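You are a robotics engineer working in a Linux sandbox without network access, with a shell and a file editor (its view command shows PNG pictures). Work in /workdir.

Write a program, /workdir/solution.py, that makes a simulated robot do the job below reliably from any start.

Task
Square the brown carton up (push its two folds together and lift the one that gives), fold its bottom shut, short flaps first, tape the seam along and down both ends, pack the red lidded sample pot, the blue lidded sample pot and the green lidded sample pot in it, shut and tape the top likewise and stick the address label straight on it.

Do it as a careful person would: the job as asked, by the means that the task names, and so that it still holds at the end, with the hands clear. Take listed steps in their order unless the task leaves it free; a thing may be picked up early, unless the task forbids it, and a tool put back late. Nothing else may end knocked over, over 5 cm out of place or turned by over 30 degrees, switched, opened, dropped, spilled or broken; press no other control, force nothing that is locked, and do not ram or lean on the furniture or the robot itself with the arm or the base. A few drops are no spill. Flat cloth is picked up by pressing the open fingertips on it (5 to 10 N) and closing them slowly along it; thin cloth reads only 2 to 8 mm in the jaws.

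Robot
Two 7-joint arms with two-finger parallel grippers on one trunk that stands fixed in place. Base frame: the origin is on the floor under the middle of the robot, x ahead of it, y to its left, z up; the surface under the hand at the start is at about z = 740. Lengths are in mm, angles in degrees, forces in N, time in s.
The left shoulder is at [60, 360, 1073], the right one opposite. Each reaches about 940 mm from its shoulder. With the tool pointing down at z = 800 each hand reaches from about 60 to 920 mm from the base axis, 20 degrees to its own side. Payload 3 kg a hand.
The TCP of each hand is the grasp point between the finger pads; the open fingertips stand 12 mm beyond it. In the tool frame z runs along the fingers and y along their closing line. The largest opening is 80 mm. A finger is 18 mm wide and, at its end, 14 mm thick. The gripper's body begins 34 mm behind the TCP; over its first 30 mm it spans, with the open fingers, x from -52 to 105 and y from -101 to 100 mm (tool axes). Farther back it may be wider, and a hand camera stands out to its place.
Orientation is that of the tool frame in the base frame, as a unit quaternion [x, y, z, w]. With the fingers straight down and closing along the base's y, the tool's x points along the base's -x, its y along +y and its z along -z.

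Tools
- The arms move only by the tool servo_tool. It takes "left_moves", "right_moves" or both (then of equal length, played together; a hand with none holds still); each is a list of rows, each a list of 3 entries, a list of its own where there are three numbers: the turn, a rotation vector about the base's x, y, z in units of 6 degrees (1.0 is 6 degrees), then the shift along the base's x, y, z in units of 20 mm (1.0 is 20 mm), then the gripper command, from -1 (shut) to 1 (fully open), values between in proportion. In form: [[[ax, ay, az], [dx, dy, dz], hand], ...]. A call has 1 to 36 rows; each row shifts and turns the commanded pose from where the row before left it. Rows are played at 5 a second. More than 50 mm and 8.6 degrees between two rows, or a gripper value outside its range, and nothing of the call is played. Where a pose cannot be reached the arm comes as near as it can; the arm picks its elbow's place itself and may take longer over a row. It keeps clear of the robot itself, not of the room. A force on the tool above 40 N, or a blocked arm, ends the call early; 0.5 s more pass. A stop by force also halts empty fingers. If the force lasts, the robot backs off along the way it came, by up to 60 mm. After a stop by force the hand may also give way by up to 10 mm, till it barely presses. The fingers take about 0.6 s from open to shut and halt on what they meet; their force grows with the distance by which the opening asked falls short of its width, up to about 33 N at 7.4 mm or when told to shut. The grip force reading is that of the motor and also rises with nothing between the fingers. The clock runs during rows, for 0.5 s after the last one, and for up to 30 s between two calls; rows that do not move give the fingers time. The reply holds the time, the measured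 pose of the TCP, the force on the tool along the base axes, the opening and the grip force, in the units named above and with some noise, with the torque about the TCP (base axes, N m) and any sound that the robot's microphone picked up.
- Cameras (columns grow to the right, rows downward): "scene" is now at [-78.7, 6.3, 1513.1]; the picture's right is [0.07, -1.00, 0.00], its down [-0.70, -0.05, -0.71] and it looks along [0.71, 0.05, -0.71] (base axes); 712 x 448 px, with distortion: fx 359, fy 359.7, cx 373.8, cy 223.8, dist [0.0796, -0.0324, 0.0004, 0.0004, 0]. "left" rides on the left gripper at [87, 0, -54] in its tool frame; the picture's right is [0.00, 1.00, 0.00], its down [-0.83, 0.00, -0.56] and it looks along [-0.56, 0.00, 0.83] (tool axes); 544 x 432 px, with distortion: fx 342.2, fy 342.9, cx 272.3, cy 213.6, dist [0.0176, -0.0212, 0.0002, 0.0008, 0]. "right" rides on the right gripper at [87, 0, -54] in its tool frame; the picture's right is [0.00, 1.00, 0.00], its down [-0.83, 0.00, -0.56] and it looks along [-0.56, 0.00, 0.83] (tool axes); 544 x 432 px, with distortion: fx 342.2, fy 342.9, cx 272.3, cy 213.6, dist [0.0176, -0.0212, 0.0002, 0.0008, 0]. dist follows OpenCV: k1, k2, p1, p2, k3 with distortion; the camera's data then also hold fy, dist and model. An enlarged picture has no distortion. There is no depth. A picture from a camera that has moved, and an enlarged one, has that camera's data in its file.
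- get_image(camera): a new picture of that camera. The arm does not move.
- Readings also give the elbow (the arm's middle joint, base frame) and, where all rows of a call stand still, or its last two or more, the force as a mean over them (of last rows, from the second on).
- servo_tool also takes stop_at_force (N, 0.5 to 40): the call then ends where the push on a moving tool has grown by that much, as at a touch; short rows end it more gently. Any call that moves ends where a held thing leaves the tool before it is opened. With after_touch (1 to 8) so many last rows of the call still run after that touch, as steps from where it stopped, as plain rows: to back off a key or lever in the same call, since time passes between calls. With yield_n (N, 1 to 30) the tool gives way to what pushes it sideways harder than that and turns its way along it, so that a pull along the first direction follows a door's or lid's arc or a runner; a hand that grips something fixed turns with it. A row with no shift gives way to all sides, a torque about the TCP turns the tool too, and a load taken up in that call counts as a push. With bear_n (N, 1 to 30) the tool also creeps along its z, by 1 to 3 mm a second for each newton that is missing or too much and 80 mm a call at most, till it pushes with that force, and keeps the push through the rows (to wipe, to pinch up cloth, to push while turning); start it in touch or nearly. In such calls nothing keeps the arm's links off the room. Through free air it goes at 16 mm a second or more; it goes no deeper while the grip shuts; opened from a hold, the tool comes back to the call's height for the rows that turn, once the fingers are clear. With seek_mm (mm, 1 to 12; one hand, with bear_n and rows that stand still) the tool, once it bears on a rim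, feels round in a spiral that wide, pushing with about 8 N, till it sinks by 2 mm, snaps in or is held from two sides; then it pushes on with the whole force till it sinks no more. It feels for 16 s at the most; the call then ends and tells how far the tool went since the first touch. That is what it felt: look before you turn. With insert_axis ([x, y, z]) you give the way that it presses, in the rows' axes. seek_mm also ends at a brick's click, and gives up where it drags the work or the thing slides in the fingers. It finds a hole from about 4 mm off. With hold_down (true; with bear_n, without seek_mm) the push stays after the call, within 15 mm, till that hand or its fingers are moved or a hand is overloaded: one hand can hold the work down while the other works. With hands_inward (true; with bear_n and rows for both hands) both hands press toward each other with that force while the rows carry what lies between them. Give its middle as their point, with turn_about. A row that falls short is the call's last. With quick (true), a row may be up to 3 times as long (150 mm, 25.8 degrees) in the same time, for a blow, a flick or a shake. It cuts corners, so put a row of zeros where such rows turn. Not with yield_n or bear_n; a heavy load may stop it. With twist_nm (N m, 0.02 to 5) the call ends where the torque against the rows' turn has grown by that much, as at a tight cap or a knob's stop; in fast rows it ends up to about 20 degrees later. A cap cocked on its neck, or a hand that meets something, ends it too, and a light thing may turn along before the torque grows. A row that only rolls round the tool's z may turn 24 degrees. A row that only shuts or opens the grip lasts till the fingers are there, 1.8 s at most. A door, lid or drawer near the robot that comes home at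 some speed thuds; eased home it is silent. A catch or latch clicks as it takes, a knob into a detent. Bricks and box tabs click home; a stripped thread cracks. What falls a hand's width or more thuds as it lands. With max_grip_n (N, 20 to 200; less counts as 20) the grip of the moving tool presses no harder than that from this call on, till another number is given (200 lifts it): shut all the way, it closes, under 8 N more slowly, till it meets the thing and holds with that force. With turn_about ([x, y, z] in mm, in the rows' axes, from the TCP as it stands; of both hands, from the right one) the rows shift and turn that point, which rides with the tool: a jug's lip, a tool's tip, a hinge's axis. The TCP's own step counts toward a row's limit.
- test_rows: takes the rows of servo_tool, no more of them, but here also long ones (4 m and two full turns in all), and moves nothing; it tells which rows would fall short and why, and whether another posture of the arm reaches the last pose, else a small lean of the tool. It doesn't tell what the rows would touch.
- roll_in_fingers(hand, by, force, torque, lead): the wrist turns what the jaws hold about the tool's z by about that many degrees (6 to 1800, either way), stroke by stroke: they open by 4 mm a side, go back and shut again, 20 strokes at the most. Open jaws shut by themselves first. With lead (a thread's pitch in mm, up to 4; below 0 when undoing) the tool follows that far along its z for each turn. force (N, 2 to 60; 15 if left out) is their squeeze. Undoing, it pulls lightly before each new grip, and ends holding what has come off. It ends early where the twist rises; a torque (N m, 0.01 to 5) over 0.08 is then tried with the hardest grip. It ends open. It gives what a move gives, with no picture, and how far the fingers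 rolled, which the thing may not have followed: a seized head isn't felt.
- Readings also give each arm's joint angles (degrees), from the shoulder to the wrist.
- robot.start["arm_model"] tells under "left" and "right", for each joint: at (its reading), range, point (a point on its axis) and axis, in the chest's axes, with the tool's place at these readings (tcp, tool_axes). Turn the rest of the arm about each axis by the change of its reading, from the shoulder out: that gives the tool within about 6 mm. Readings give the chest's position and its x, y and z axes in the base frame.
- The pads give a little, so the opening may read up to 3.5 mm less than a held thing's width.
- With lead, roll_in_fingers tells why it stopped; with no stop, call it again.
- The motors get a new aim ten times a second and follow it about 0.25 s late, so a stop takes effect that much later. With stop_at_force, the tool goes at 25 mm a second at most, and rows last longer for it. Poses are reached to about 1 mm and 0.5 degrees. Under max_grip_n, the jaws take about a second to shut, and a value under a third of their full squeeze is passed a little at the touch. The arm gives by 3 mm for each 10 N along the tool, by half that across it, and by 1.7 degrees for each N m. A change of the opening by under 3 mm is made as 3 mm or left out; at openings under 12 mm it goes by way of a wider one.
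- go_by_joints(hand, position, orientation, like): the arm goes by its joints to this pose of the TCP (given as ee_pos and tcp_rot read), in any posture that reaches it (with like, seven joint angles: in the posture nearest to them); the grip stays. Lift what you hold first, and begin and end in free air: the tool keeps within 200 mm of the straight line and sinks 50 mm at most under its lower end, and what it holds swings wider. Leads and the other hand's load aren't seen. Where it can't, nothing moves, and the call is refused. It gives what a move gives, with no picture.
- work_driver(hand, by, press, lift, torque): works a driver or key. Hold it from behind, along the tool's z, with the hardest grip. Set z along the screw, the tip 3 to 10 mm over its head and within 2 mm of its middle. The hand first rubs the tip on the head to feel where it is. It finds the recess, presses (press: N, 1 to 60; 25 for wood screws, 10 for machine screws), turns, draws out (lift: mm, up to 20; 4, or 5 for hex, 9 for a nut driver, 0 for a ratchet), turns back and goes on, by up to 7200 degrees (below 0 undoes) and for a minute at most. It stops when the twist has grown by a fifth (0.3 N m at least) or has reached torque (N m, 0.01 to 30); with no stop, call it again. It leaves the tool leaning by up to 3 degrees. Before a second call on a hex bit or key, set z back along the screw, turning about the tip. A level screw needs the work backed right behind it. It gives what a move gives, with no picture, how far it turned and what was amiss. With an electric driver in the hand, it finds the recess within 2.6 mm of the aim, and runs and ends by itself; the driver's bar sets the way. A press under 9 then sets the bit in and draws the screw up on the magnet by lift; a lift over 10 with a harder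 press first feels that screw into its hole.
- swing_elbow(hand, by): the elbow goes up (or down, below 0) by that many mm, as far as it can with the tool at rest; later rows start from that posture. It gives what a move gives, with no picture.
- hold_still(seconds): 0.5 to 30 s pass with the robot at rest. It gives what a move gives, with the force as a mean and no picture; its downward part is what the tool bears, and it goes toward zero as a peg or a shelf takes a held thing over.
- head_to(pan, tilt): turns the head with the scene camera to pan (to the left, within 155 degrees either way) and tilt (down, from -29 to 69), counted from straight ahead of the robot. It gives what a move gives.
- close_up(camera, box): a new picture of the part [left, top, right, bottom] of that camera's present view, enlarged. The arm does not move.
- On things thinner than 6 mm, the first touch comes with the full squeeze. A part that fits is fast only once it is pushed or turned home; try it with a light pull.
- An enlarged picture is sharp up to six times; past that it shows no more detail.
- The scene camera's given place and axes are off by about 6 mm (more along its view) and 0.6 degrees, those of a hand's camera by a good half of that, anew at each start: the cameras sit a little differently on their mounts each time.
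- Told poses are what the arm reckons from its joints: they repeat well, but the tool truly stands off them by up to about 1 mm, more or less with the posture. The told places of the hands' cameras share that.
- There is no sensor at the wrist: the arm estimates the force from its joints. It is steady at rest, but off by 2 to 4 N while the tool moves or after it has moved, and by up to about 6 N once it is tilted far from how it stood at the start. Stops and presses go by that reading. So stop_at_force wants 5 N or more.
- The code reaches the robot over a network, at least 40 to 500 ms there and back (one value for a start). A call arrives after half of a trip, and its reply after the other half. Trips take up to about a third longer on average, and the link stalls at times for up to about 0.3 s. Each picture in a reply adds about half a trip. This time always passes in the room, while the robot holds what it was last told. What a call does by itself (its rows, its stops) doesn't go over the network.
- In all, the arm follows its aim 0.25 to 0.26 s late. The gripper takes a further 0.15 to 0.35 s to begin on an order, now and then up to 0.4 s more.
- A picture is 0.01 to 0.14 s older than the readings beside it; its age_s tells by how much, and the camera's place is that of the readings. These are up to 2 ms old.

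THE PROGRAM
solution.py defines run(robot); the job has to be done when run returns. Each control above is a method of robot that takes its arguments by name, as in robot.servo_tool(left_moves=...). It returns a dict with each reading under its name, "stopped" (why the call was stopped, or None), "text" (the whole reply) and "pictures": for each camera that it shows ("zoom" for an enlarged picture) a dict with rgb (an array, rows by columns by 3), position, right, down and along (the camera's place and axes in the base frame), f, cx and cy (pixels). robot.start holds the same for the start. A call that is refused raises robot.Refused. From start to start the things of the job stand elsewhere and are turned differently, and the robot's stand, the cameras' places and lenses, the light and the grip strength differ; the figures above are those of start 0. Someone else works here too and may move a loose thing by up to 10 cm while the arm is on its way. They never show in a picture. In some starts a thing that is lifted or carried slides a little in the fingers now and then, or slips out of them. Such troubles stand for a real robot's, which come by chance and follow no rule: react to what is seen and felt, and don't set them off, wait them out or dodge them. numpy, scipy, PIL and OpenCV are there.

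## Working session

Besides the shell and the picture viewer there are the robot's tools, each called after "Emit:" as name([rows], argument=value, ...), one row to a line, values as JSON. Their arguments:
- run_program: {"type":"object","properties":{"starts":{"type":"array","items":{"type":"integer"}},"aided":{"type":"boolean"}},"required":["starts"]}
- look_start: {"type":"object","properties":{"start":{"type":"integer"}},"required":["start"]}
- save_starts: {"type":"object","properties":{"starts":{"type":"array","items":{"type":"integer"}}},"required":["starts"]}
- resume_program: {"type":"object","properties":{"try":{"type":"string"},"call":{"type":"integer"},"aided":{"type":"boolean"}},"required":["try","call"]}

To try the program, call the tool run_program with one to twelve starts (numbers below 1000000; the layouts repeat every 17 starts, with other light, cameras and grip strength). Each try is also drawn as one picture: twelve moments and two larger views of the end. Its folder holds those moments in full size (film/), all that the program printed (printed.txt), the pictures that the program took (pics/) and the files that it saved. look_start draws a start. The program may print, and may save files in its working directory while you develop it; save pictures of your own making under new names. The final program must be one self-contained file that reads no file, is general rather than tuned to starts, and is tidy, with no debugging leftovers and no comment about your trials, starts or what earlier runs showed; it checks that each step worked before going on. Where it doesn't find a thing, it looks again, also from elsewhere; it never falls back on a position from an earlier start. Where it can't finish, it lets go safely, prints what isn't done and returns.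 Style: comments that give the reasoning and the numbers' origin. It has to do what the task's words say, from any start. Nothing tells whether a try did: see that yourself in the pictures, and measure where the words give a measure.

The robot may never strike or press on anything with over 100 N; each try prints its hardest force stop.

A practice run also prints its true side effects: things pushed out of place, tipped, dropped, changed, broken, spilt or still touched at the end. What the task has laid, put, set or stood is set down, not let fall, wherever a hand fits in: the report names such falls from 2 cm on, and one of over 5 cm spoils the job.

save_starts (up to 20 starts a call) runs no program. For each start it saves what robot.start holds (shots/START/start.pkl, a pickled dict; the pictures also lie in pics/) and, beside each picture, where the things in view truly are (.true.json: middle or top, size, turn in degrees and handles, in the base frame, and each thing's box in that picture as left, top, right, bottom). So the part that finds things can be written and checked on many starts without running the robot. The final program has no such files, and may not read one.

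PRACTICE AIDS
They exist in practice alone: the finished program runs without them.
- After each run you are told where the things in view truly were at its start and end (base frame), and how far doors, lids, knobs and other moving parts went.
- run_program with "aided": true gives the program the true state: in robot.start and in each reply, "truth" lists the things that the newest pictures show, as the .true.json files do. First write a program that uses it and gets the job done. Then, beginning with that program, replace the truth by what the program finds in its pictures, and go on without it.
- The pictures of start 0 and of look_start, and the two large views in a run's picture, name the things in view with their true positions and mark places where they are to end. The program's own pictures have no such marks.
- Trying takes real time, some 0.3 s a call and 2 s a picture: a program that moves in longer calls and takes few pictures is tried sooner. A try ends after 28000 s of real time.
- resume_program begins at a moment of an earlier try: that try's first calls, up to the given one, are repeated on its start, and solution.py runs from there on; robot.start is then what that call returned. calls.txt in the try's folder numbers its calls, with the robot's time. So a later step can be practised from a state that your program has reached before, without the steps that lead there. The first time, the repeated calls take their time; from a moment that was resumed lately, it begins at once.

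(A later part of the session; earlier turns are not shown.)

Emit:
run_program(starts=[8,10,12,14,16], aided=true)

```text
start 8: the program ran to its end; ended at 776 s after 328 calls; force stops 0; side effects: wc blue on the floor; picture: runs/146_start8/film.png
truly, at the start (base frame, mm): brown carton middle [674.0, 63.0, 742.0], turned -93.0 degrees; red lidded sample pot middle [583.0, -229.0, 770.0], turned -91.0 degrees; brown carton inside top [625.0, 65.0, 813.0], turned -93.0 degrees; blue lidded sample pot middle [663.0, -230.0, 770.0], turned -91.0 degrees; green lidded sample pot middle [743.0, -231.0, 770.0], turned -91.0 degrees; address label middle [691.0, 291.0, 823.0], turned -55.0 degrees; label feeder middle [718.0, 310.0, 785.0], turned -55.0 degrees; brown carton left wall middle [676.0, 93.0, 748.0], turned to 2.0 degrees (shut 90.0, open 0.0); brown carton left bottom flap middle [588.0, 97.0, 748.0], turned to 0.0 degrees (shut 90.0, open 0.0); label board middle [705.0, 300.0, 744.0], turned -55.0 degrees; brown carton front bottom flap middle [583.0, 67.0, 742.0], turned to 0.0 degrees (shut 90.0, open 0.0); brown carton left top flap middle [763.0, 89.0, 748.0], turned to 0.0 degrees (shut 90.0, open 0.0); red tape gun middle [700.0, -355.0, 777.0], turned -1.0 degrees; brown carton front top flap middle [766.0, 59.0, 742.0], turned to 0.0 degrees (shut 90.0, open 0.0); sample board middle [707.0, -316.0, 744.0], turned -91.0 degrees; brown carton right bottom flap middle [579.0, -103.0, 744.0], turned to -0.0 degrees (shut 90.0, open 0.0)
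truly, at the end (base frame, mm): brown carton middle [604.0, -78.0, 797.0], turned 176.0 degrees; red lidded sample pot middle [638.0, -47.0, 769.0], turned -135.0 degrees; brown carton inside top [609.0, -7.0, 748.0], turned 176.0 degrees; green lidded sample pot middle [741.0, -231.0, 770.0], turned -90.0 degrees; address label middle [691.0, 291.0, 823.0], turned -55.0 degrees; brown carton front top flap middle [602.0, -110.0, 869.0], turned to -63.6 degrees (shut 90.0, open 0.0); label feeder middle [718.0, 310.0, 785.0], turned -55.0 degrees; red tape gun middle [694.0, -356.0, 777.0], turned -1.0 degrees; brown carton back top flap middle [609.0, 97.0, 869.0], turned to -63.4 degrees (shut 90.0, open 0.0); sample board middle [707.0, -316.0, 744.0], turned -91.0 degrees; label board middle [705.0, 300.0, 744.0], turned -55.0 degrees; brown carton right top flap middle [475.0, 1.0, 870.0], turned to -54.9 degrees (shut 90.0, open 0.0); brown carton left top flap middle [736.0, -13.0, 870.0], turned to -53.3 degrees (shut 90.0, open 0.0); brown carton back wall middle [607.0, 65.0, 797.0], turned to 92.7 degrees (shut 90.0, open 0.0); brown carton right wall middle [504.0, 0.0, 797.0], turned to 87.3 degrees (shut 90.0, open 0.0); brown carton front bottom flap middle [607.0, -43.0, 742.0], turned to 90.2 degrees (shut 90.0, open 0.0)
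truly, parts that move: brown carton left wall turns from 90 (shut) to 0 (open) degrees: 2 at the start, 2 to 135 on the way, 87.3 at the end; brown carton left bottom flap turns from 90 (shut) to 0 (open) degrees: 0 at the start, 0 to 172 on the way, 89.8 at the end; brown carton front bottom flap turns from 90 (shut) to 0 (open) degrees: 0 at the start, -0.1 to 90.4 on the way, 90.2 at the end; brown carton left top flap turns from 90 (shut) to 0 (open) degrees: 0 at the start, -106.1 to 0.5 on the way, -53.3 at the end; brown carton front top flap turns from 90 (shut) to 0 (open) degrees: 0 at the start, -123.8 to 6.6 on the way, -63.6 at the end; brown carton right bottom flap turns from 90 (shut) to 0 (open) degrees: -0 at the start, -0 to 172 on the way, 89.8 at the end; brown carton right wall turns from 90 (shut) to 0 (open) degrees: 2 at the start, 2 to 135 on the way, 87.3 at the end; brown carton back bottom flap turns from 90 (shut) to 0 (open) degrees: 0 at the start, 0 to 90.4 on the way, 90.1 at the end
! red side ([612.0, -257.0, 771.0], 85) ['seek', '85/-131'] ends ([638.0, -47.0, 769.0], 0)
! STOP 265 ('put', 27) stopped in row 15 (right hand): the held thing left the tool; the comm [559.7, 380.1, 1080.0] [-1.9, 2.4, 0.0] [-0.26, 0.03, 0.17] [-4.6, -8.4, 2.1, 126.8, 0.5, 61.7, -2.7] [96.2, 359.9, 1398.0] [615.1, -241.0, 980.1] [1.1, -1.6, -1.2] [0.26, 0.3, -0.06] [14.0, 20.8, -14.6, 106.5, 40.9, 80.4, -4.5] [246.1, -335.1, 1339.9]
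!   heard 265 ('put', 27)  thud
!   heard 266 ('park', 927)  thud
Trying again: stopped in row 15 (right hand): the held thing left the tool; the commanded pose is now the measured one.
! not found seek blue pot [ 748.5 -200.1 -125.3] err [-291.5 -37.1 0. ] <<< q 0.16 best 0.55
! not found seek blue pot [ 765.3 -201.5 -128.1] err [-274.7 -38.5 0. ] <<< q 0.22 best 0.58
! not found seek blue pot [ 632.2 -182.9 -90.5] err [-407.8 -19.9 0. ] <<< q 0.24 best 0.66
! again blue ['seek'] ends ([1040.0, -163.0, 23.0], 85)
Trying again: the blue pot is not to be seen.
! again blue ['seek'] ends ([1040.0, -163.0, 23.0], 85)
FAILED 9 (Failed(Failed('the blue pot is not to be seen')), [901, 50])

start 10: the program ran to its end; ended at 1137 s after 539 calls; force stops 0; side effects: none; picture: runs/146_start10/film.png
truly, at the start (base frame, mm): brown carton middle [675.0, 57.0, 742.0], turned -92.0 degrees; red lidded sample pot middle [587.0, -212.0, 770.0], turned -92.0 degrees; brown carton inside top [626.0, 59.0, 813.0], turned -92.0 degrees; blue lidded sample pot middle [667.0, -215.0, 770.0], turned -92.0 degrees; green lidded sample pot middle [746.0, -218.0, 770.0], turned -92.0 degrees; address label middle [757.0, 294.0, 823.0], turned -97.0 degrees; brown carton left bottom flap middle [589.0, 90.0, 748.0], turned to 0.0 degrees (shut 90.0, open 0.0); brown carton front bottom flap middle [584.0, 60.0, 742.0], turned to 0.0 degrees (shut 90.0, open 0.0); brown carton left wall middle [676.0, 87.0, 748.0], turned to 2.0 degrees (shut 90.0, open 0.0); brown carton right bottom flap middle [583.0, -110.0, 744.0], turned to -0.0 degrees (shut 90.0, open 0.0); brown carton back bottom flap middle [580.0, -80.0, 751.0], turned to 0.0 degrees (shut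 90.0, open 0.0); red tape gun middle [700.0, -341.0, 777.0], turned -2.0 degrees; brown carton left top flap middle [764.0, 85.0, 748.0], turned to 0.0 degrees (shut 90.0, open 0.0); sample board middle [708.0, -302.0, 744.0], turned -92.0 degrees; brown carton right wall middle [671.0, -113.0, 744.0], turned to 2.0 degrees (shut 90.0, open 0.0); brown carton back wall middle [672.0, -83.0, 751.0], turned to 178.0 degrees (shut 90.0, open 0.0)
truly, at the end (base frame, mm): brown carton middle [656.0, -49.0, 797.0], turned 175.0 degrees; address label middle [661.0, 53.0, 855.0], turned -95.0 degrees; red tape gun middle [697.0, -339.0, 777.0], turned -3.0 degrees; sample board middle [707.0, -303.0, 744.0], turned -93.0 degrees; label feeder middle [791.0, 289.0, 785.0], turned -97.0 degrees; brown carton front top flap middle [659.0, -13.0, 853.0], turned to 90.2 degrees (shut 90.0, open 0.0); brown carton back top flap middle [659.0, 59.0, 853.0], turned to 90.2 degrees (shut 90.0, open 0.0); label board middle [775.0, 291.0, 744.0], turned -97.0 degrees; brown carton back wall middle [662.0, 95.0, 797.0], turned to 92.8 degrees (shut 90.0, open 0.0); brown carton right top flap middle [593.0, 31.0, 849.0], turned to 89.9 degrees (shut 90.0, open 0.0); brown carton left top flap middle [725.0, 16.0, 849.0], turned to 89.9 degrees (shut 90.0, open 0.0); brown carton right wall middle [558.0, 32.0, 797.0], turned to 87.2 degrees (shut 90.0, open 0.0)
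truly, parts that move: brown carton left bottom flap turns from 90 (shut) to 0 (open) degrees: 0 at the start, 0 to 172 on the way, 89.7 at the end; brown carton front bottom flap turns from 90 (shut) to 0 (open) degrees: 0 at the start, 0 to 90.4 on the way, 90 at the end; brown carton left wall turns from 90 (shut) to 0 (open) degrees: 2 at the start, 2 to 135 on the way, 87.2 at the end; brown carton right bottom flap turns from 90 (shut) to 0 (open) degrees: -0 at the start, -0 to 172 on the way, 89.7 at the end; brown carton back bottom flap turns from 90 (shut) to 0 (open) degrees: 0 at the start, 0 to 90.4 on the way, 90 at the end; brown carton left top flap turns from 90 (shut) to 0 (open) degrees: 0 at the start, -105.7 to 138 on the way, 89.9 at the end; brown carton right wall turns from 90 (shut) to 0 (open) degrees: 2 at the start, 2 to 135 on the way, 87.2 at the end; brown carton back wall turns from 90 (shut) to 0 (open) degrees: 178 at the start, 45 to 178 on the way, 92.8 at the end
! gone bottom [607.6 22.4 -5.9 93.7 -50.7 -54.6 -63.8 -64.2] err [ 0.1 0.4 -0.2 0.9 1.8 -0.2 -1.3 -1.5] q 0.57 d 12.0
! red back ([573.0, -277.0, 771.0], 85) ['seek', '85/9', '85/250'] ends ([639.0, -22.0, 769.0], 0)
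! blue side ([599.0, -310.0, 771.0], 86) ['seek', '85/126'] ends ([661.0, 40.0, 769.0], 0)
! green side ([601.0, -265.0, 771.0], 85) ['seek', '85/-127'] ends ([561.0, 26.0, 769.0], 0)
The label lies 0 degrees off the line of the carton.
Done.

start 12: the program ran to its end; ended at 1186 s after 538 calls; force stops 0; side effects: none; picture: runs/146_start12/film.png
truly, at the start (base frame, mm): brown carton middle [693.0, 78.0, 742.0], turned -85.0 degrees; red lidded sample pot middle [580.0, -227.0, 770.0], turned -88.0 degrees; brown carton inside top [643.0, 73.0, 813.0], turned -85.0 degrees; blue lidded sample pot middle [660.0, -224.0, 770.0], turned -88.0 degrees; green lidded sample pot middle [739.0, -222.0, 770.0], turned -88.0 degrees; address label middle [728.0, 318.0, 823.0], turned -111.0 degrees; brown carton right bottom flap middle [621.0, -99.0, 744.0], turned to -0.0 degrees (shut 90.0, open 0.0); brown carton back bottom flap middle [614.0, -70.0, 751.0], turned to 0.0 degrees (shut 90.0, open 0.0); brown carton left bottom flap middle [603.0, 100.0, 748.0], turned to 0.0 degrees (shut 90.0, open 0.0); brown carton front bottom flap middle [602.0, 70.0, 742.0], turned to 0.0 degrees (shut 90.0, open 0.0); red tape gun middle [701.0, -348.0, 777.0], turned 2.0 degrees; sample board middle [708.0, -308.0, 744.0], turned -88.0 degrees; label feeder middle [758.0, 306.0, 785.0], turned -111.0 degrees; brown carton back wall middle [705.0, -62.0, 751.0], turned to 178.0 degrees (shut 90.0, open 0.0); brown carton left wall middle [690.0, 108.0, 748.0], turned to 2.0 degrees (shut 90.0, open 0.0); label board middle [743.0, 312.0, 744.0], turned -111.0 degrees
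truly, at the end (base frame, mm): brown carton middle [654.0, -62.0, 797.0], turned 174.0 degrees; address label middle [657.0, 39.0, 855.0], turned -96.0 degrees; red tape gun middle [697.0, -345.0, 777.0], turned 2.0 degrees; label feeder middle [759.0, 306.0, 785.0], turned -111.0 degrees; sample board middle [708.0, -308.0, 745.0], turned -88.0 degrees; label board middle [744.0, 311.0, 744.0], turned -111.0 degrees; brown carton front top flap middle [658.0, -27.0, 853.0], turned to 90.2 degrees (shut 90.0, open 0.0); brown carton back top flap middle [659.0, 45.0, 853.0], turned to 90.2 degrees (shut 90.0, open 0.0); brown carton right top flap middle [592.0, 18.0, 849.0], turned to 89.9 degrees (shut 90.0, open 0.0); brown carton back wall middle [662.0, 81.0, 797.0], turned to 92.8 degrees (shut 90.0, open 0.0); brown carton left top flap middle [724.0, 1.0, 849.0], turned to 89.9 degrees (shut 90.0, open 0.0)
truly, parts that move: brown carton right bottom flap turns from 90 (shut) to 0 (open) degrees: -0 at the start, -0 to 172 on the way, 89.7 at the end; brown carton back bottom flap turns from 90 (shut) to 0 (open) degrees: 0 at the start, 0 to 90.4 on the way, 90 at the end; brown carton left bottom flap turns from 90 (shut) to 0 (open) degrees: 0 at the start, 0 to 172 on the way, 89.7 at the end; brown carton front bottom flap turns from 90 (shut) to 0 (open) degrees: 0 at the start, -0.2 to 90.4 on the way, 90 at the end; brown carton back wall turns from 90 (shut) to 0 (open) degrees: 178 at the start, 45 to 178 on the way, 92.8 at the end; brown carton left wall turns from 90 (shut) to 0 (open) degrees: 2 at the start, 2 to 135 on the way, 87.2 at the end; brown carton right wall turns from 90 (shut) to 0 (open) degrees: 2 at the start, 2 to 135 on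 the way, 87.2 at the end; brown carton left top flap turns from 90 (shut) to 0 (open) degrees: 0 at the start, -106.8 to 138.3 on the way, 89.9 at the end
! red side ([589.0, -238.0, 771.0], 85) ['seek', '85/-111'] ends ([630.0, -45.0, 768.0], 10)
!   heard 268 ('put', 29)  thud
! blue drop ([650.0, -261.0, 771.0], 85) ['seek', '85/-110'] ends ([658.0, 17.0, 769.0], 0)
! gone bottom [607.9 10.8 -6.2 93.3 -52.8 -54.3 -62.1 -64.1] err [ 0.4 0.3 0.3 0.4 0.6 -0. 0.9 -0.5] q 0.62 d 13.1
! green lid ([734.0, -221.0, 770.0], 180) ['seek', '180/0', '85/69'] ends ([556.0, 17.0, 769.0], 0)
The label lies 0 degrees off the line of the carton.
Done.

start 14: the program ran to its end; ended at 1334 s after 555 calls; force stops 0; side effects: none; picture: runs/146_start14/film.png
truly, at the start (base frame, mm): brown carton middle [697.0, 70.0, 742.0], turned -97.0 degrees; red lidded sample pot middle [572.0, -253.0, 769.0], turned -90.0 degrees; brown carton inside top [648.0, 76.0, 813.0], turned -97.0 degrees; blue lidded sample pot middle [652.0, -253.0, 769.0], turned -90.0 degrees; green lidded sample pot middle [732.0, -254.0, 769.0], turned -90.0 degrees; address label middle [706.0, 328.0, 823.0], turned -80.0 degrees; brown carton left bottom flap middle [615.0, 111.0, 748.0], turned to 0.0 degrees (shut 90.0, open 0.0); label feeder middle [738.0, 334.0, 785.0], turned -80.0 degrees; brown carton front bottom flap middle [607.0, 81.0, 742.0], turned to 0.0 degrees (shut 90.0, open 0.0); red tape gun middle [690.0, -378.0, 777.0], turned 0.0 degrees; label board middle [723.0, 331.0, 744.0], turned -80.0 degrees; brown carton left wall middle [701.0, 100.0, 748.0], turned to 2.0 degrees (shut 90.0, open 0.0); sample board middle [697.0, -339.0, 744.0], turned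 -90.0 degrees; brown carton left top flap middle [788.0, 89.0, 748.0], turned to 0.0 degrees (shut 90.0, open 0.0); brown carton back bottom flap middle [589.0, -58.0, 751.0], turned to 0.0 degrees (shut 90.0, open 0.0); brown carton front top flap middle [788.0, 58.0, 742.0], turned to 0.0 degrees (shut 90.0, open 0.0)
truly, at the end (base frame, mm): brown carton middle [661.0, -92.0, 797.0], turned 179.0 degrees; address label middle [660.0, 10.0, 855.0], turned -92.0 degrees; red tape gun middle [689.0, -378.0, 777.0], turned -1.0 degrees; label feeder middle [740.0, 334.0, 785.0], turned -80.0 degrees; sample board middle [696.0, -339.0, 744.0], turned -90.0 degrees; brown carton front top flap middle [662.0, -56.0, 853.0], turned to 90.2 degrees (shut 90.0, open 0.0); label board middle [724.0, 331.0, 744.0], turned -80.0 degrees; brown carton right top flap middle [593.0, -17.0, 849.0], turned to 89.9 degrees (shut 90.0, open 0.0); brown carton left top flap middle [726.0, -23.0, 849.0], turned to 89.9 degrees (shut 90.0, open 0.0); brown carton right wall middle [558.0, -18.0, 797.0], turned to 87.2 degrees (shut 90.0, open 0.0); brown carton back top flap middle [657.0, 16.0, 853.0], turned to 90.3 degrees (shut 90.0, open 0.0); brown carton back wall middle [658.0, 52.0, 797.0], turned to 92.8 degrees (shut 90.0, open 0.0)
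truly, parts that move: brown carton left bottom flap turns from 90 (shut) to 0 (open) degrees: 0 at the start, 0 to 172 on the way, 89.7 at the end; brown carton front bottom flap turns from 90 (shut) to 0 (open) degrees: 0 at the start, -0.1 to 90.4 on the way, 90 at the end; brown carton left wall turns from 90 (shut) to 0 (open) degrees: 2 at the start, 2 to 135 on the way, 87.2 at the end; brown carton left top flap turns from 90 (shut) to 0 (open) degrees: 0 at the start, -105.4 to 136.8 on the way, 89.9 at the end; brown carton back bottom flap turns from 90 (shut) to 0 (open) degrees: 0 at the start, 0 to 90.4 on the way, 90 at the end; brown carton front top flap turns from 90 (shut) to 0 (open) degrees: 0 at the start, -122.3 to 90.3 on the way, 90.2 at the end; brown carton right bottom flap turns from 90 (shut) to 0 (open) degrees: -0 at the start, -0 to 172 on the way, 89.7 at the end; brown carton right wall turns from 90 (shut) to 0 (open) degrees: 2 at the start, 2 to 135 on the way, 87.2 at the end
! gone bottom [605.2 -18.8 -2.5 93.1 -51.6 -54.7 -63.3 -64.7] err [-0.3 -0.1 -0.1 0. 1.5 -0. 0. -1.7] q 0.63 d 13.9
! red lid ([580.0, -333.0, 769.0], 180) ['seek', '180/0', '85/68'] ends ([637.0, -61.0, 769.0], 0)
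!   heard 301 ('put', 29)  thud
! blue drop ([574.0, -325.0, 771.0], 85) ['seek', '85/-110'] ends ([654.0, 4.0, 769.0], 0)
! green back ([590.0, -323.0, 771.0], 85) ['seek', '85/-65', '85/248'] ends ([556.0, -16.0, 769.0], 0)
The label lies 0 degrees off the line of the carton.
Done.

start 16: the program ran to its end; ended at 1412 s after 618 calls; force stops 0; side effects: none; picture: runs/146_start16/film.png
truly, at the start (base frame, mm): brown carton middle [692.0, 73.0, 742.0], turned -87.0 degrees; red lidded sample pot middle [574.0, -241.0, 770.0], turned -90.0 degrees; brown carton inside top [643.0, 70.0, 813.0], turned -87.0 degrees; blue lidded sample pot middle [654.0, -241.0, 770.0], turned -90.0 degrees; green lidded sample pot middle [734.0, -240.0, 770.0], turned -90.0 degrees; address label middle [684.0, 306.0, 823.0], turned -100.0 degrees; label feeder middle [717.0, 300.0, 785.0], turned -100.0 degrees; red tape gun middle [693.0, -365.0, 777.0], turned 0.0 degrees; brown carton left bottom flap middle [604.0, 99.0, 748.0], turned to 0.0 degrees (shut 90.0, open 0.0); brown carton left wall middle [691.0, 103.0, 748.0], turned to 2.0 degrees (shut 90.0, open 0.0); sample board middle [700.0, -325.0, 744.0], turned -90.0 degrees; label board middle [701.0, 303.0, 744.0], turned -100.0 degrees; brown carton front bottom flap middle [601.0, 68.0, 742.0], turned to 0.0 degrees (shut 90.0, open 0.0); brown carton left top flap middle [778.0, 107.0, 748.0], turned to 0.0 degrees (shut 90.0, open 0.0); brown carton front top flap middle [784.0, 77.0, 742.0], turned to 0.0 degrees (shut 90.0, open 0.0); carton leaflet middle [925.0, 181.0, 873.0], turned -88.0 degrees
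truly, at the end (base frame, mm): brown carton middle [658.0, -67.0, 797.0], turned 177.0 degrees; address label middle [658.0, 36.0, 855.0], turned -94.0 degrees; red tape gun middle [686.0, -367.0, 777.0], turned 0.0 degrees; label feeder middle [717.0, 300.0, 785.0], turned -100.0 degrees; sample board middle [699.0, -326.0, 744.0], turned -90.0 degrees; label board middle [701.0, 303.0, 744.0], turned -100.0 degrees; brown carton front top flap middle [660.0, -32.0, 853.0], turned to 90.2 degrees (shut 90.0, open 0.0); brown carton right top flap middle [593.0, 10.0, 849.0], turned to 89.9 degrees (shut 90.0, open 0.0); brown carton back top flap middle [658.0, 41.0, 853.0], turned to 90.3 degrees (shut 90.0, open 0.0); brown carton back wall middle [660.0, 76.0, 797.0], turned to 92.7 degrees (shut 90.0, open 0.0); brown carton left top flap middle [725.0, -1.0, 849.0], turned to 89.9 degrees (shut 90.0, open 0.0); brown carton right wall middle [558.0, 11.0, 797.0], turned to 87.3 degrees (shut 90.0, open 0.0)
truly, parts that move: brown carton left bottom flap turns from 90 (shut) to 0 (open) degrees: 0 at the start, 0 to 172 on the way, 89.7 at the end; brown carton left wall turns from 90 (shut) to 0 (open) degrees: 2 at the start, 2 to 135 on the way, 87.3 at the end; brown carton front bottom flap turns from 90 (shut) to 0 (open) degrees: 0 at the start, -0.3 to 90.4 on the way, 90 at the end; brown carton left top flap turns from 90 (shut) to 0 (open) degrees: 0 at the start, -106.6 to 135.8 on the way, 89.9 at the end; brown carton front top flap turns from 90 (shut) to 0 (open) degrees: 0 at the start, -124 to 90.3 on the way, 90.2 at the end; brown carton right bottom flap turns from 90 (shut) to 0 (open) degrees: -0 at the start, -0 to 172 on the way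, 89.7 at the end; brown carton back bottom flap turns from 90 (shut) to 0 (open) degrees: 0 at the start, 0 to 90.4 on the way, 90 at the end; brown carton right wall turns from 90 (shut) to 0 (open) degrees: 2 at the start, 2 to 135 on the way, 87.3 at the end
!   slid gun lifted [-3.5 -1.2  1.8] y -1 22.0 FL [ 0.6  0.7 12.2] [602.0, -92.0, 866.0]
!   roller moved 7.5
! gone bottom [604.1 -9.2 -2.8 93.1 -52.3 -55.8 -64.6 -65.8] err [-0.9 0.3 -0.3 0. 1. -0.5 0. -2.2] q 0.61 d 9.1
! red back ([577.0, -311.0, 771.0], 85) ['seek', '85/5', '85/250'] ends ([636.0, -51.0, 769.0], 0)
! STOP 323 ('pick', 1012) stopped in row 4 (right hand): the held thing left the tool; the comma [559.4, 380.5, 1079.5] [1.1, -1.1, 0.0] [0.06, 0.19, -0.19] [9.4, -8.7, -11.2, 127.1, -2.2, 61.3, -0.9] [93.9, 371.0, 1398.1] [616.1, -253.5, 859.9] [-0.3, -0.2, -2.1] [0.05, -0.23, -0.22] [1.5, 21.8, 9.1, 124.1, -6.2, 34.3, -74.8] [251.8, -341.9, 1336.0]
Trying again: the blue pot is not in the hand.
! gone bottom [605.5 1.6 -3.3 93.2 -52.4 -55.7 -63.2 -66.4] err [-1. 0.6 -0.5 0.8 0.8 -0.6 0.5 -2.8] q 0.61 d 10.3
! blue lid ([617.0, -255.0, 769.0], 180) ['seek', '180/0', '85/71'] ends ([656.0, 25.0, 769.0], 0)
! not found seek green pot [ 571.1 -183.2 0. ] err [-1.9 -1.2 0. ] q 0.26 best 0.69
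! green lid ([573.0, -182.0, 761.0], 180) ['seek', '180/0', '85/70'] ends ([557.0, 5.0, 769.0], 0)
!   slid gun lifted [-0.3 14.5  0.1] y -0 22.0 FL [ 2.7  1.2 16.1] [607.0, -68.0, 797.0]
!   roller moved 15.3
The label lies 0 degrees off the line of the carton.
Done.
```

```bash
cd /workdir; ./mk final; awk 'length>120{print FILENAME": "FNR": "length}' solution.py; python3 -m pyflakes solution.py 2>&1 | head; diff solution_v6.py solution.py
```

```text
python3.13: No module named pyflakes
7a8
> from functools import cached_property, lru_cache
331a333
>     width = 21.8        # of the handle
339a342,344
> UPRIGHT, ON_SIDE, ON_LID = 0.0, 85.0, 180.0       # a pot's tilts: on its side, the wider lid props it up
> 
> 
341a347
>     """If it lies on its side, it heads from its foot to its lid."""
343a350
>     tilt: float = UPRIGHT
345,346c352,355
<     freedoms = ('x', 'y')
<     least = 0.82        # more than its edges alone can reach, so the colour has to be right too
---
>     @property
>     def least(self):
>         """More than its edges alone can reach, so the colours have to be right too. Fallen over, it shows less lid."""
>         return 0.82 if self.tilt == UPRIGHT else 0.74
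351a361,369
>     @property
>     def freedoms(self):
>         return ('x', 'y', 'yaw') if self.tilt == ON_SIDE else ('x', 'y')
> 
>     @property
>     def width(self):
>         """Where the fingers take it from above."""
>         return 41.2 if self.tilt == ON_LID else 47.2
> 
353,355c371,374
<         frame = self.frame(self.foot + POT_HEIGHT)
<         return [block(frame, (0, 0, -5.5), (47.2, 47.2, 11.5), self.colour, round=True),
<                 block(frame, (0, 0, -27), (41.2, 41.2, 32), round=True)]
---
>         frame = self.frame(self.foot + POT_HEIGHT / 2 + (self.tilt == ON_SIDE))
>         frame.R = frame.R @ rot(Y, self.tilt)
>         return [block(frame, (0, 0, 16), (47.2, 47.2, 11.5), self.colour, round=True),
>                 block(frame, (0, 0, -5.5), (41.2, 41.2, 32), None if self.tilt == UPRIGHT else 'white', round=True)]
493a513,515
>         if solid.round and counts[2] and unit(solid.axes[:, 2]) @ Z < 0.5:      # fallen over, so its side counts too
>             for angle in 180 * self._spread(6 * counts[0]):
>                 yield (cosd(angle), sind(angle), 0), X
534d555
<         self._distances, self._maps = None, {}
568a590,600
>     @cached_property
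>     def edge_distances(self):
>         """For each direction, how far a pixel is from the nearest such edge."""
>         xx, xy, yy = cv2.split(self.slopes)
>         angle, contrast = np.arctan2(2 * xy, xx - yy) / 2, np.sqrt(xx + yy) / self.grain * 20
>         dx, dy = (np.int16(contrast * part) for part in (np.cos(angle), np.sin(angle)))
>         edges = cv2.Canny(dx, dy, 40, 70, L2gradient=True) > 0
>         others = (~edges | (abs(nearest(np.degrees(angle), way, 180) - way) > 20)
>                   for way in np.arange(self.BINS) * 180 / self.BINS)
>         return [np.float16(cv2.distanceTransform(np.uint8(other), cv2.DIST_L2, 3)) for other in others]
> 
571,583c603
<         if self._distances is None:
<             xx, xy, yy = cv2.split(self.slopes)
<             angle, contrast = np.arctan2(2 * xy, xx - yy) / 2, np.sqrt(xx + yy) / self.grain * 20
<             dx, dy = (np.int16(contrast * part) for part in (np.cos(angle), np.sin(angle)))
<             edges = cv2.Canny(dx, dy, 40, 70, L2gradient=True) > 0
<             self._distances = [
<                 cv2.distanceTransform(np.uint8(~edges | (abs(nearest(np.degrees(angle), way, 180) - way) > 20)),
<                                       cv2.DIST_L2, 3) for way in np.arange(self.BINS) * 180 / self.BINS]
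<         blur = int(np.clip(round(blur), 1, 16))
<         if blur not in self._maps:
<             near = [np.exp(-0.5 * (np.minimum(distance, 5 * blur) / blur) ** 2) for distance in self._distances]
<             self._maps[blur] = np.array([m - 0.7 * cv2.blur(m, (8 * blur + 9,) * 2) for m in near], np.float16)
<         return self._maps[blur]
---
>         return self._edge_map(int(np.clip(round(blur), 1, 16)))
584a605,610
>     @lru_cache(maxsize=8)       # a map takes about 4 MB, so only the latest ones are kept
>     def _edge_map(self, blur):
>         near = (np.exp(-0.5 * (np.minimum(np.float32(d), 5 * blur) / blur) ** 2) for d in self.edge_distances)
>         return np.array([np.float16(m - 0.7 * cv2.blur(m, (8 * blur + 9,) * 2)) for m in near])
> 
>     @lru_cache(maxsize=8)
587,597c613,619
<         if colour not in self._maps:
<             light, a, b = cv2.split(self.lab)
<             chroma = np.hypot(a, b)
<             if colour == 'white':
<                 match = np.clip((light - 50) / 15, 0, 1) * np.clip((16 - chroma) / 6, 0, 1)
<             else:
<                 hue, spread, least = COLOURS[colour]
<                 off = abs(nearest(np.degrees(np.arctan2(b, a)), hue, 360) - hue)
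<                 match = np.clip((spread - off) / 10, 0, 1) * np.clip((chroma - least) / 6, 0, 1)
<             self._maps[colour] = match
<         return self._maps[colour]
---
>         light, a, b = cv2.split(self.lab)
>         chroma = np.hypot(a, b)
>         if colour == 'white':
>             return np.clip((light - 50) / 15, 0, 1) * np.clip((16 - chroma) / 6, 0, 1)
>         hue, spread, least = COLOURS[colour]
>         off = abs(nearest(np.degrees(np.arctan2(b, a)), hue, 360) - hue)
>         return np.clip((spread - off) / 10, 0, 1) * np.clip((chroma - least) / 6, 0, 1)
820c842,843
< CARTON_FLOOR = TABLE + 7.5
---
> POT_GRIP = POT_HEIGHT + TIP - 10.5        # the TCP over the pot's foot: the fingertips reach 10.5 mm down the lid
> CARTON_FLOOR, CARRY_Z = TABLE + 7.5, 980.0
939c962,964
<         target = thing.frame(BOARD_TOP + 30).origin
---
>         eyes, target, others, fallen = self.eyes, thing.frame(BOARD_TOP + 30).origin, self.others(thing), None
>         if isinstance(thing, Pot):
>             thing, *fallen = (replace(thing, tilt=tilt) for tilt in (UPRIGHT, ON_SIDE, ON_LID))
943,944c968,971
<             views = self.eyes.take([hand], target, reach + 132)
<             seen = self.eyes.find([thing], views, reach, turn, self.others(thing))
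---
>             views = eyes.take([hand], target, reach + 132)
>             seen = eyes.find([thing], views, reach, turn, others)
>             if not seen and fallen:
>                 seen = eyes.find(fallen, views, reach, 180, others)
974c1001
<     def pick(self, name, grip_of, width, heights):
---
>     def pick(self, name, grip_of, heights):
976c1003
<         the grip's pose at the place where it lay at first, since it belongs there."""
---
>         the thing as it was taken, and keeps in mind where it lay at first, since it belongs there."""
984c1011
<             if not stopped and abs(arms.gap('right') - width) < 3:
---
>             if not stopped and abs(arms.gap('right') - thing.width) < 3:
986c1013
<                 if abs(arms.gap('right') - width) < 3:
---
>                 if abs(arms.gap('right') - thing.width) < 3:
988c1015
<                     return grip_of(home)
---
>                     return thing
1499c1526,1527
<         return self.pick('tape gun', grip_of, 21.8, np.r_[np.cumsum(steps(4, 20, 2)), 170])
---
>         self.pick('tape gun', grip_of, np.r_[np.cumsum(steps(4, 20, 2)), 170])
>         return grip_of(self.homes['tape gun'])
1604a1633,1671
>     def pot_grip(self, pot):
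>         """A pot that stands is taken by its top, with the hand turned as little as lets the open fingers down
>         beside it without touching other things. One that lies is taken by its lid, the camera on that side."""
>         if pot.tilt == ON_SIDE:
>             turn = nearest(pot.yaw - 180, 0, 360)
>             if not -165 < turn < 110:       # past the wrist's range
>                 turn = nearest(turn, 0, 180)
>             return Pose(pot.solids()[0].centre + 5 * Z, rot(Z, turn) @ DOWN, 64)
>         at = pot.frame(pot.foot + POT_GRIP).origin
>         R = leaning(1, POT_SLOTS[pot.colour][-1] if pot.tilt == UPRIGHT else 0, -Y)
>         tips = np.array(list(product((-13, 0, 13), (-47, -30, 30, 47), [TIP])))
>         turns = sorted(range(-75, 76, 15), key=abs)
>         others = self.others(pot)
>         blocked = [hidden(at + tips @ (rot(Z, turn) @ R).T, at + 9999 * Z, others).sum() for turn in turns]
>         return Pose(at, rot(Z, turns[np.argmin(blocked)]) @ R, 58)
> 
>     def take_pot(self, name):
>         """Lifts a pot upright. One that has fallen over is set on its foot first."""
>         for _ in range(5):
>             self.arms.move(right=Pose(vec(*self.pot_grip(self.loose[name]).p[:2], CARRY_Z + 20), down(-Y)))
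>             pot = self.pick(name, self.pot_grip, [CARRY_Z - BOARD_TOP - POT_GRIP])
>             if pot.tilt == UPRIGHT:
>                 return
>             self.right_pot(pot)
>         raise Failed(f'the {name} cannot be set on its foot')
> 
>     def right_pot(self, pot):
>         """Tips a fallen pot by 65 degrees, the most that keeps the gripper off the board, and lets it settle:
>         from its lid onto its side, or from there onto its foot. If its lid points away from the camera it is
>         only laid down the other way round. At the board's near left corner, the wrist clears the gun."""
>         (x, y, _), heading = self.board.frame().point(-130, 65, 0), 70
>         if pot.tilt == ON_LID or self.pot_grip(pot).R[:, 0] @ pot.frame().R[:, 0] > 0:
>             lean, height, tilt, yaw = 65, 43, ON_SIDE if pot.tilt == ON_LID else UPRIGHT, heading
>         else:
>             lean, height, tilt, yaw = 0, 30, ON_SIDE, heading + 180
>         pose = Pose(vec(x, y, BOARD_TOP + height), rot(Z, heading) @ rot(Y, -lean) @ down(X), 64)
>         self.loose[pot.name] = Pot(x, y, yaw, pot.colour, tilt=tilt)
>         self.put_back(pot.name, pose, 190)
> 
1608c1675
<         arms, name = self.arms, f'{colour} pot'
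---
>         arms, name, drop = self.arms, f'{colour} pot', 7
1610d1676
<         height, drop, carry = POT_HEIGHT + TIP - 10.5, 7, 980        # the tips reach 10.5 mm down the lid
1613,1621d1678
<         def grip_of(pot):
<             """Turned as little as lets the open fingers down beside the pot without touching other things."""
<             at = pot.frame(pot.foot + height).origin
<             tips = np.array(list(product((-13, 0, 13), (-47, -30, 30, 47), [TIP])))
<             turns = sorted(range(-75, 76, 15), key=abs)
<             others = self.others(pot)
<             blocked = [hidden(at + tips @ (rot(Z, turn) @ R).T, at + 9999 * Z, others).sum() for turn in turns]
<             return Pose(at, rot(Z, turns[np.argmin(blocked)]) @ R, 58)
< 
1623,1624c1680,1681
<             arms.move(right=Pose(vec(*arms.aim['right'].p[:2], carry)))
<             self.put_back(name, grip, 190)
---
>             arms.move(right=Pose(vec(*arms.aim['right'].p[:2], CARRY_Z)))
>             self.put_back(name, self.pot_grip(self.loose[name]), 190)
1626,1627c1683
<         arms.move(right=Pose(vec(*grip_of(self.loose[name]).p[:2], carry + 20), R))
<         grip = self.pick(name, grip_of, 47, [carry - BOARD_TOP - height])
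---
>         self.take_pot(name)
1635,1636c1691,1692
<         at = frame.point(*(foot + tilted @ Z * height)) + (CARTON_FLOOR - frame.origin[2]) * Z
<         arms.move(right=[Pose(vec(*at[:2], carry), frame.R @ rot(Z, heading) @ R), Pose(R=frame.R @ tilted @ R)])
---
>         at = frame.point(*(foot + tilted @ Z * POT_GRIP)) + (CARTON_FLOOR - frame.origin[2]) * Z
>         arms.move(right=[Pose(vec(*at[:2], CARRY_Z), frame.R @ rot(Z, heading) @ R), Pose(R=frame.R @ tilted @ R)])
1641c1697
<         arms.move(right=Pose(vec(*at[:2], carry + 10)), step=20)
---
>         arms.move(right=Pose(vec(*at[:2], CARRY_Z + 10)), step=20)
```

```bash
cd /workdir && cp solution.py solution_v7.py && cp -r src src_v7 && wc solution.py && grep -n "ON_SIDE" solution.py && cat mk
```

```text
 1794 11807 93273 solution.py
342:UPRIGHT, ON_SIDE, ON_LID = 0.0, 85.0, 180.0       # a pot's tilts: on its side, the wider lid props it up
363:        return ('x', 'y', 'yaw') if self.tilt == ON_SIDE else ('x', 'y')
371:        frame = self.frame(self.foot + POT_HEIGHT / 2 + (self.tilt == ON_SIDE))
964:            thing, *fallen = (replace(thing, tilt=tilt) for tilt in (UPRIGHT, ON_SIDE, ON_LID))
1636:        if pot.tilt == ON_SIDE:
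1665:            lean, height, tilt, yaw = 65, 43, ON_SIDE if pot.tilt == ON_LID else UPRIGHT, heading
1667:            lean, height, tilt, yaw = 0, 30, ON_SIDE, heading + 180
#!/bin/bash
# mk [truth] [stop=N] [from RUN STAGE] | final
cd /workdir
python3 - "$@" <<'P'
import sys,json,glob,pickle
a=sys.argv[1:]; cfg={}
src=''.join(open('src/'+f).read() for f in ('a_base.py','b_eyes.py','c_job.py'))
SNAPS={"grip), self.return_gun":'gun lifted',"before = replace(self.gun, hand=self.arms.aim['right'])":'gun aside','top |= roll((87, 8, -15), (30, 8, -10))':'gun mid','Pose(R=frame.R @ tilted @ R)])':'pot held'}
if 'final' not in a:
    for k,v in SNAPS.items(): assert src.count(k)==1,k; src=src.replace(k,k+'; self.snap(%r)'%v)
    src+=open('src/dev.py').read()
for i,x in enumerate(a):
    if x in('truth','joints','quiet'): cfg[x]=1
    if '=' in x: k,v=x.split('='); cfg[k]=float(v)
    if x=='from':
        r=(a[i+1]+':*').split(':'); d=glob.glob('runs/%03d_start%s'%(int(r[0]),r[1]))[0]; cfg['state']='/workdir/%s/state%02d.pkl'%(d,int(a[i+2]))
        print('resume',d[5:],'call',pickle.load(open(cfg['state'],'rb'))['n'])
json.dump(cfg,open('cfg.json','w')); open('solution.py','w').write(src); compile(src,'s','exec')
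P
```

```bash
cd /workdir && sed -n 335,400p solution.py && sed -n 1600,1730p solution.py
```

```text
    def solids(self):
        frame = self.frame(self.foot + HANDLE_HEIGHT)
        return [block(frame, (5.5, 0, 0), (129, 21, 31), 'red'),
                block(frame, (130, 27, 1), (108, 108, 50), round=True),
                block(frame, (130, 27, 26), (75.6, 75.6, 0.2), 'red', round=True)]


UPRIGHT, ON_SIDE, ON_LID = 0.0, 85.0, 180.0       # a pot's tilts: on its side, the wider lid props it up


@dataclass
class Pot(Thing):
    """If it lies on its side, it heads from its foot to its lid."""
    colour: str = ''
    foot: float = BOARD_TOP
    tilt: float = UPRIGHT

    @property
    def least(self):
        """More than its edges alone can reach, so the colours have to be right too. Fallen over, it shows less lid."""
        return 0.82 if self.tilt == UPRIGHT else 0.74

    @property
    def name(self):
        return self.colour + ' pot'

    @property
    def freedoms(self):
        return ('x', 'y', 'yaw') if self.tilt == ON_SIDE else ('x', 'y')

    @property
    def width(self):
        """Where the fingers take it from above."""
        return 41.2 if self.tilt == ON_LID else 47.2

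    def solids(self):
        frame = self.frame(self.foot + POT_HEIGHT / 2 + (self.tilt == ON_SIDE))
        frame.R = frame.R @ rot(Y, self.tilt)
        return [block(frame, (0, 0, 16), (47.2, 47.2, 11.5), self.colour, round=True),
                block(frame, (0, 0, -5.5), (41.2, 41.2, 32), None if self.tilt == UPRIGHT else 'white', round=True)]


FLAPS = ('far', 'near', 'left', 'right')
FLAT, SHUT = 2.0, 90.0


@dataclass
class Carton(Thing):
    """Placed by the middle of the face that it rests on and the heading of its length (on end: of its axis)."""
    rests_on: str = 'side'   # 'side' (a long wall), 'flaps' (bottom up), 'end' (a short wall) or 'bottom'
    shear: float = 90.0      # angle between its long and short walls
    far: float = 0.0         # the four upper flaps, named for yaw 0: 0 stands straight, below 0 leans out
    near: float = 0.0
    left: float = 0.0
    right: float = 0.0

    name = 'carton'
    least = 0.5         # many of its edges are brown on brown

    def middle(self):
        if self.rests_on == 'side':
            return self.frame().point(WIDTH * cosd(self.shear) / 2, 0, WIDTH * sind(self.shear) / 2)
        return self.frame(CREASE_Z.get(self.rests_on, TABLE + 160) - 20).origin

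    @property
    def freedoms(self):
        # On the near wall the gun lies level and pushes lengthwise: a push across it would add to the
        # leverage of its own weight and pry weak jaws open.
        top |= roll((-112, 13, 0), *np.linspace((-122, 6, 20), (-124, -10, 86), 12), step=10)
        for x in (-110, -107, -104):
            near = roll((-122, -10, 86), (x, -10, 86), (x, tail, 86))
            if near:
                break
        roll((-130, tail, 60), (-140, -26, 40), (-150, -10, 20), (-140, 50, 0), (-110, 70, 0), step=10)
        return far == top == near == {'rip'}

    # ---- pots

    def pack(self):
        """A pot that slips out over the carton lands in it, so a second try begins with a look inside."""
        inside = self.pots_inside() if 'red pot' in self.homes else set()
        self.park()
        for colour in POT_SLOTS:
            if f'{colour} pot' in self.loose and colour not in inside:
                self.pack_pot(colour)
            self.loose.pop(f'{colour} pot', None)
        self.park('right')
        require(self.pots_inside() == set(POT_SLOTS), 'a pot is not in the carton')

    def pots_inside(self):
        """The colours of the lids in the carton. One counts from 150 square mm on, which is half of what the
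        rim of a pot shows that has fallen on its head."""
        carton, spacing = self.look(self.carton), 3
        level = carton.frame(CARTON_FLOOR + POT_HEIGHT / 2)
        grid = product(*(steps(-size / 2, size / 2, spacing) for size in (LENGTH, WIDTH)))
        points = np.array([level.point(x, y, 0) for x, y in grid])
        return {colour for view in self.eyes.take(SIDE, carton.middle()) for colour in POT_SLOTS
                if view.in_hue(points[view.shows(points, carton.solids())], colour) * spacing ** 2 > 150}

    def pot_grip(self, pot):
        """A pot that stands is taken by its top, with the hand turned as little as lets the open fingers down
        beside it without touching other things. One that lies is taken by its lid, the camera on that side."""
        if pot.tilt == ON_SIDE:
            turn = nearest(pot.yaw - 180, 0, 360)
            if not -165 < turn < 110:       # past the wrist's range
                turn = nearest(turn, 0, 180)
            return Pose(pot.solids()[0].centre + 5 * Z, rot(Z, turn) @ DOWN, 64)
        at = pot.frame(pot.foot + POT_GRIP).origin
        R = leaning(1, POT_SLOTS[pot.colour][-1] if pot.tilt == UPRIGHT else 0, -Y)
        tips = np.array(list(product((-13, 0, 13), (-47, -30, 30, 47), [TIP])))
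        turns = sorted(range(-75, 76, 15), key=abs)
        others = self.others(pot)
        blocked = [hidden(at + tips @ (rot(Z, turn) @ R).T, at + 9999 * Z, others).sum() for turn in turns]
        return Pose(at, rot(Z, turns[np.argmin(blocked)]) @ R, 58)

    def take_pot(self, name):
        """Lifts a pot upright. One that has fallen over is set on its foot first."""
        for _ in range(5):
            self.arms.move(right=Pose(vec(*self.pot_grip(self.loose[name]).p[:2], CARRY_Z + 20), down(-Y)))
            pot = self.pick(name, self.pot_grip, [CARRY_Z - BOARD_TOP - POT_GRIP])
            if pot.tilt == UPRIGHT:
                return
            self.right_pot(pot)
        raise Failed(f'the {name} cannot be set on its foot')

    def right_pot(self, pot):
        """Tips a fallen pot by 65 degrees, the most that keeps the gripper off the board, and lets it settle:
        from its lid onto its side, or from there onto its foot. If its lid points away from the camera it is
        only laid down the other way round. At the board's near left corner, the wrist clears the gun."""
        (x, y, _), heading = self.board.frame().point(-130, 65, 0), 70
        if pot.tilt == ON_LID or self.pot_grip(pot).R[:, 0] @ pot.frame().R[:, 0] > 0:
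            lean, height, tilt, yaw = 65, 43, ON_SIDE if pot.tilt == ON_LID else UPRIGHT, heading
        else:
            lean, height, tilt, yaw = 0, 30, ON_SIDE, heading + 180
        pose = Pose(vec(x, y, BOARD_TOP + height), rot(Z, heading) @ rot(Y, -lean) @ down(X), 64)
        self.loose[pot.name] = Pot(x, y, yaw, pot.colour, tilt=tilt)
        self.put_back(pot.name, pose, 190)

    def pack_pot(self, colour):
        """Takes a pot by its lid with leaning fingers and lowers it in tilted, till its foot is 7 mm over the
        floor: the gripper is too wide to go deeper into the carton."""
        arms, name, drop = self.arms, f'{colour} pot', 7
        x, y, heading, tilt, lean = POT_SLOTS[colour]
        R = leaning(1, lean, -Y)

        def back_on_board():
            arms.move(right=Pose(vec(*arms.aim['right'].p[:2], CARRY_Z)))
            self.put_back(name, self.pot_grip(self.loose[name]), 190)

        self.take_pot(name)
        self.release = back_on_board
        if not self.eyes.still_there(self.carton, self.eyes.take((), self.carton.middle())):
            self.look(self.carton, ['left'])        # the gripper brushes the carton if a pot stands close to it
            self.park('left')
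        frame, tilted = self.top_frame(), rot(Z, heading) @ rot(Y, tilt)
        foot = vec(x, y, drop + POT_RADIUS * abs(sind(tilt)))
        foot += rot(Z, heading) @ X * np.sign(tilt) * POT_RADIUS * (1 - cosd(tilt))
        at = frame.point(*(foot + tilted @ Z * POT_GRIP)) + (CARTON_FLOOR - frame.origin[2]) * Z
        arms.move(right=[Pose(vec(*at[:2], CARRY_Z), frame.R @ rot(Z, heading) @ R), Pose(R=frame.R @ tilted @ R)])
        arms.move(right=Pose(at + 25 * Z), step=20)
        arms.move(right=Pose(at), step=5)
        self.release = None
        arms.move(right=Pose(gap=60))
        arms.move(right=Pose(vec(*at[:2], CARRY_Z + 10)), step=20)

    # ---- label

    def dab(self, x, y, z):
        """The right hand's shut fingertips over the top, leaning away from the left hand."""
        return self.top_frame().tips((x, y, z + CARD / 2), rot(Z, 40) @ leaning(-1, 30, -Y), 0, x=FINGER)

    def lay_label(self):
        """Pinches the label's free end, peels it up and lays it along the top, far end first. The right
        hand pins that end down, so that the label stays behind when the left one lets go."""
        arms, top = self.arms, self.top_frame()

        def pinch(frame, x, y, z, gap, dip=42):
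            """Places the tip of the lower finger, which takes 14 mm of the 30 that jut out of the feeder.
            With less dip, the wrist cannot bend up far enough."""
            return frame.tips((x - LABEL_LENGTH / 2 + 14, y, z), rot(Y, dip - 90) @ down(Y), gap, y=-gap / 2)

        def poses(feeder):
            frame = feeder.frame(FEEDER_TOP)
            return [view_pose(frame.origin, feeder.yaw, 12, 300), view_pose(frame.origin, feeder.yaw, 12, 190),
                    pinch(frame, -60, 0, 6, 50)]

        def lay(x, z, gap=0):
            return held.correct(pinch(top, x, LABEL_ASIDE, z, gap, 45))

        def back_on_feeder():
            arms.nudge('left', 100 * Z)
            arms.move(left=[pinch(feeder, 10, 0, 170, 0), pinch(feeder, 0, 0, 20, 0)], step=20)
            arms.move(left=[pinch(feeder, 0, 0, 10, 30)] * 3 + [pinch(feeder, -60, 0, 20, 30)], step=10)

        self.park()
        self.feeder = self.approach('left', self.feeder, poses, ELBOW_OUT)
        feeder = self.feeder.frame(FEEDER_TOP)
```

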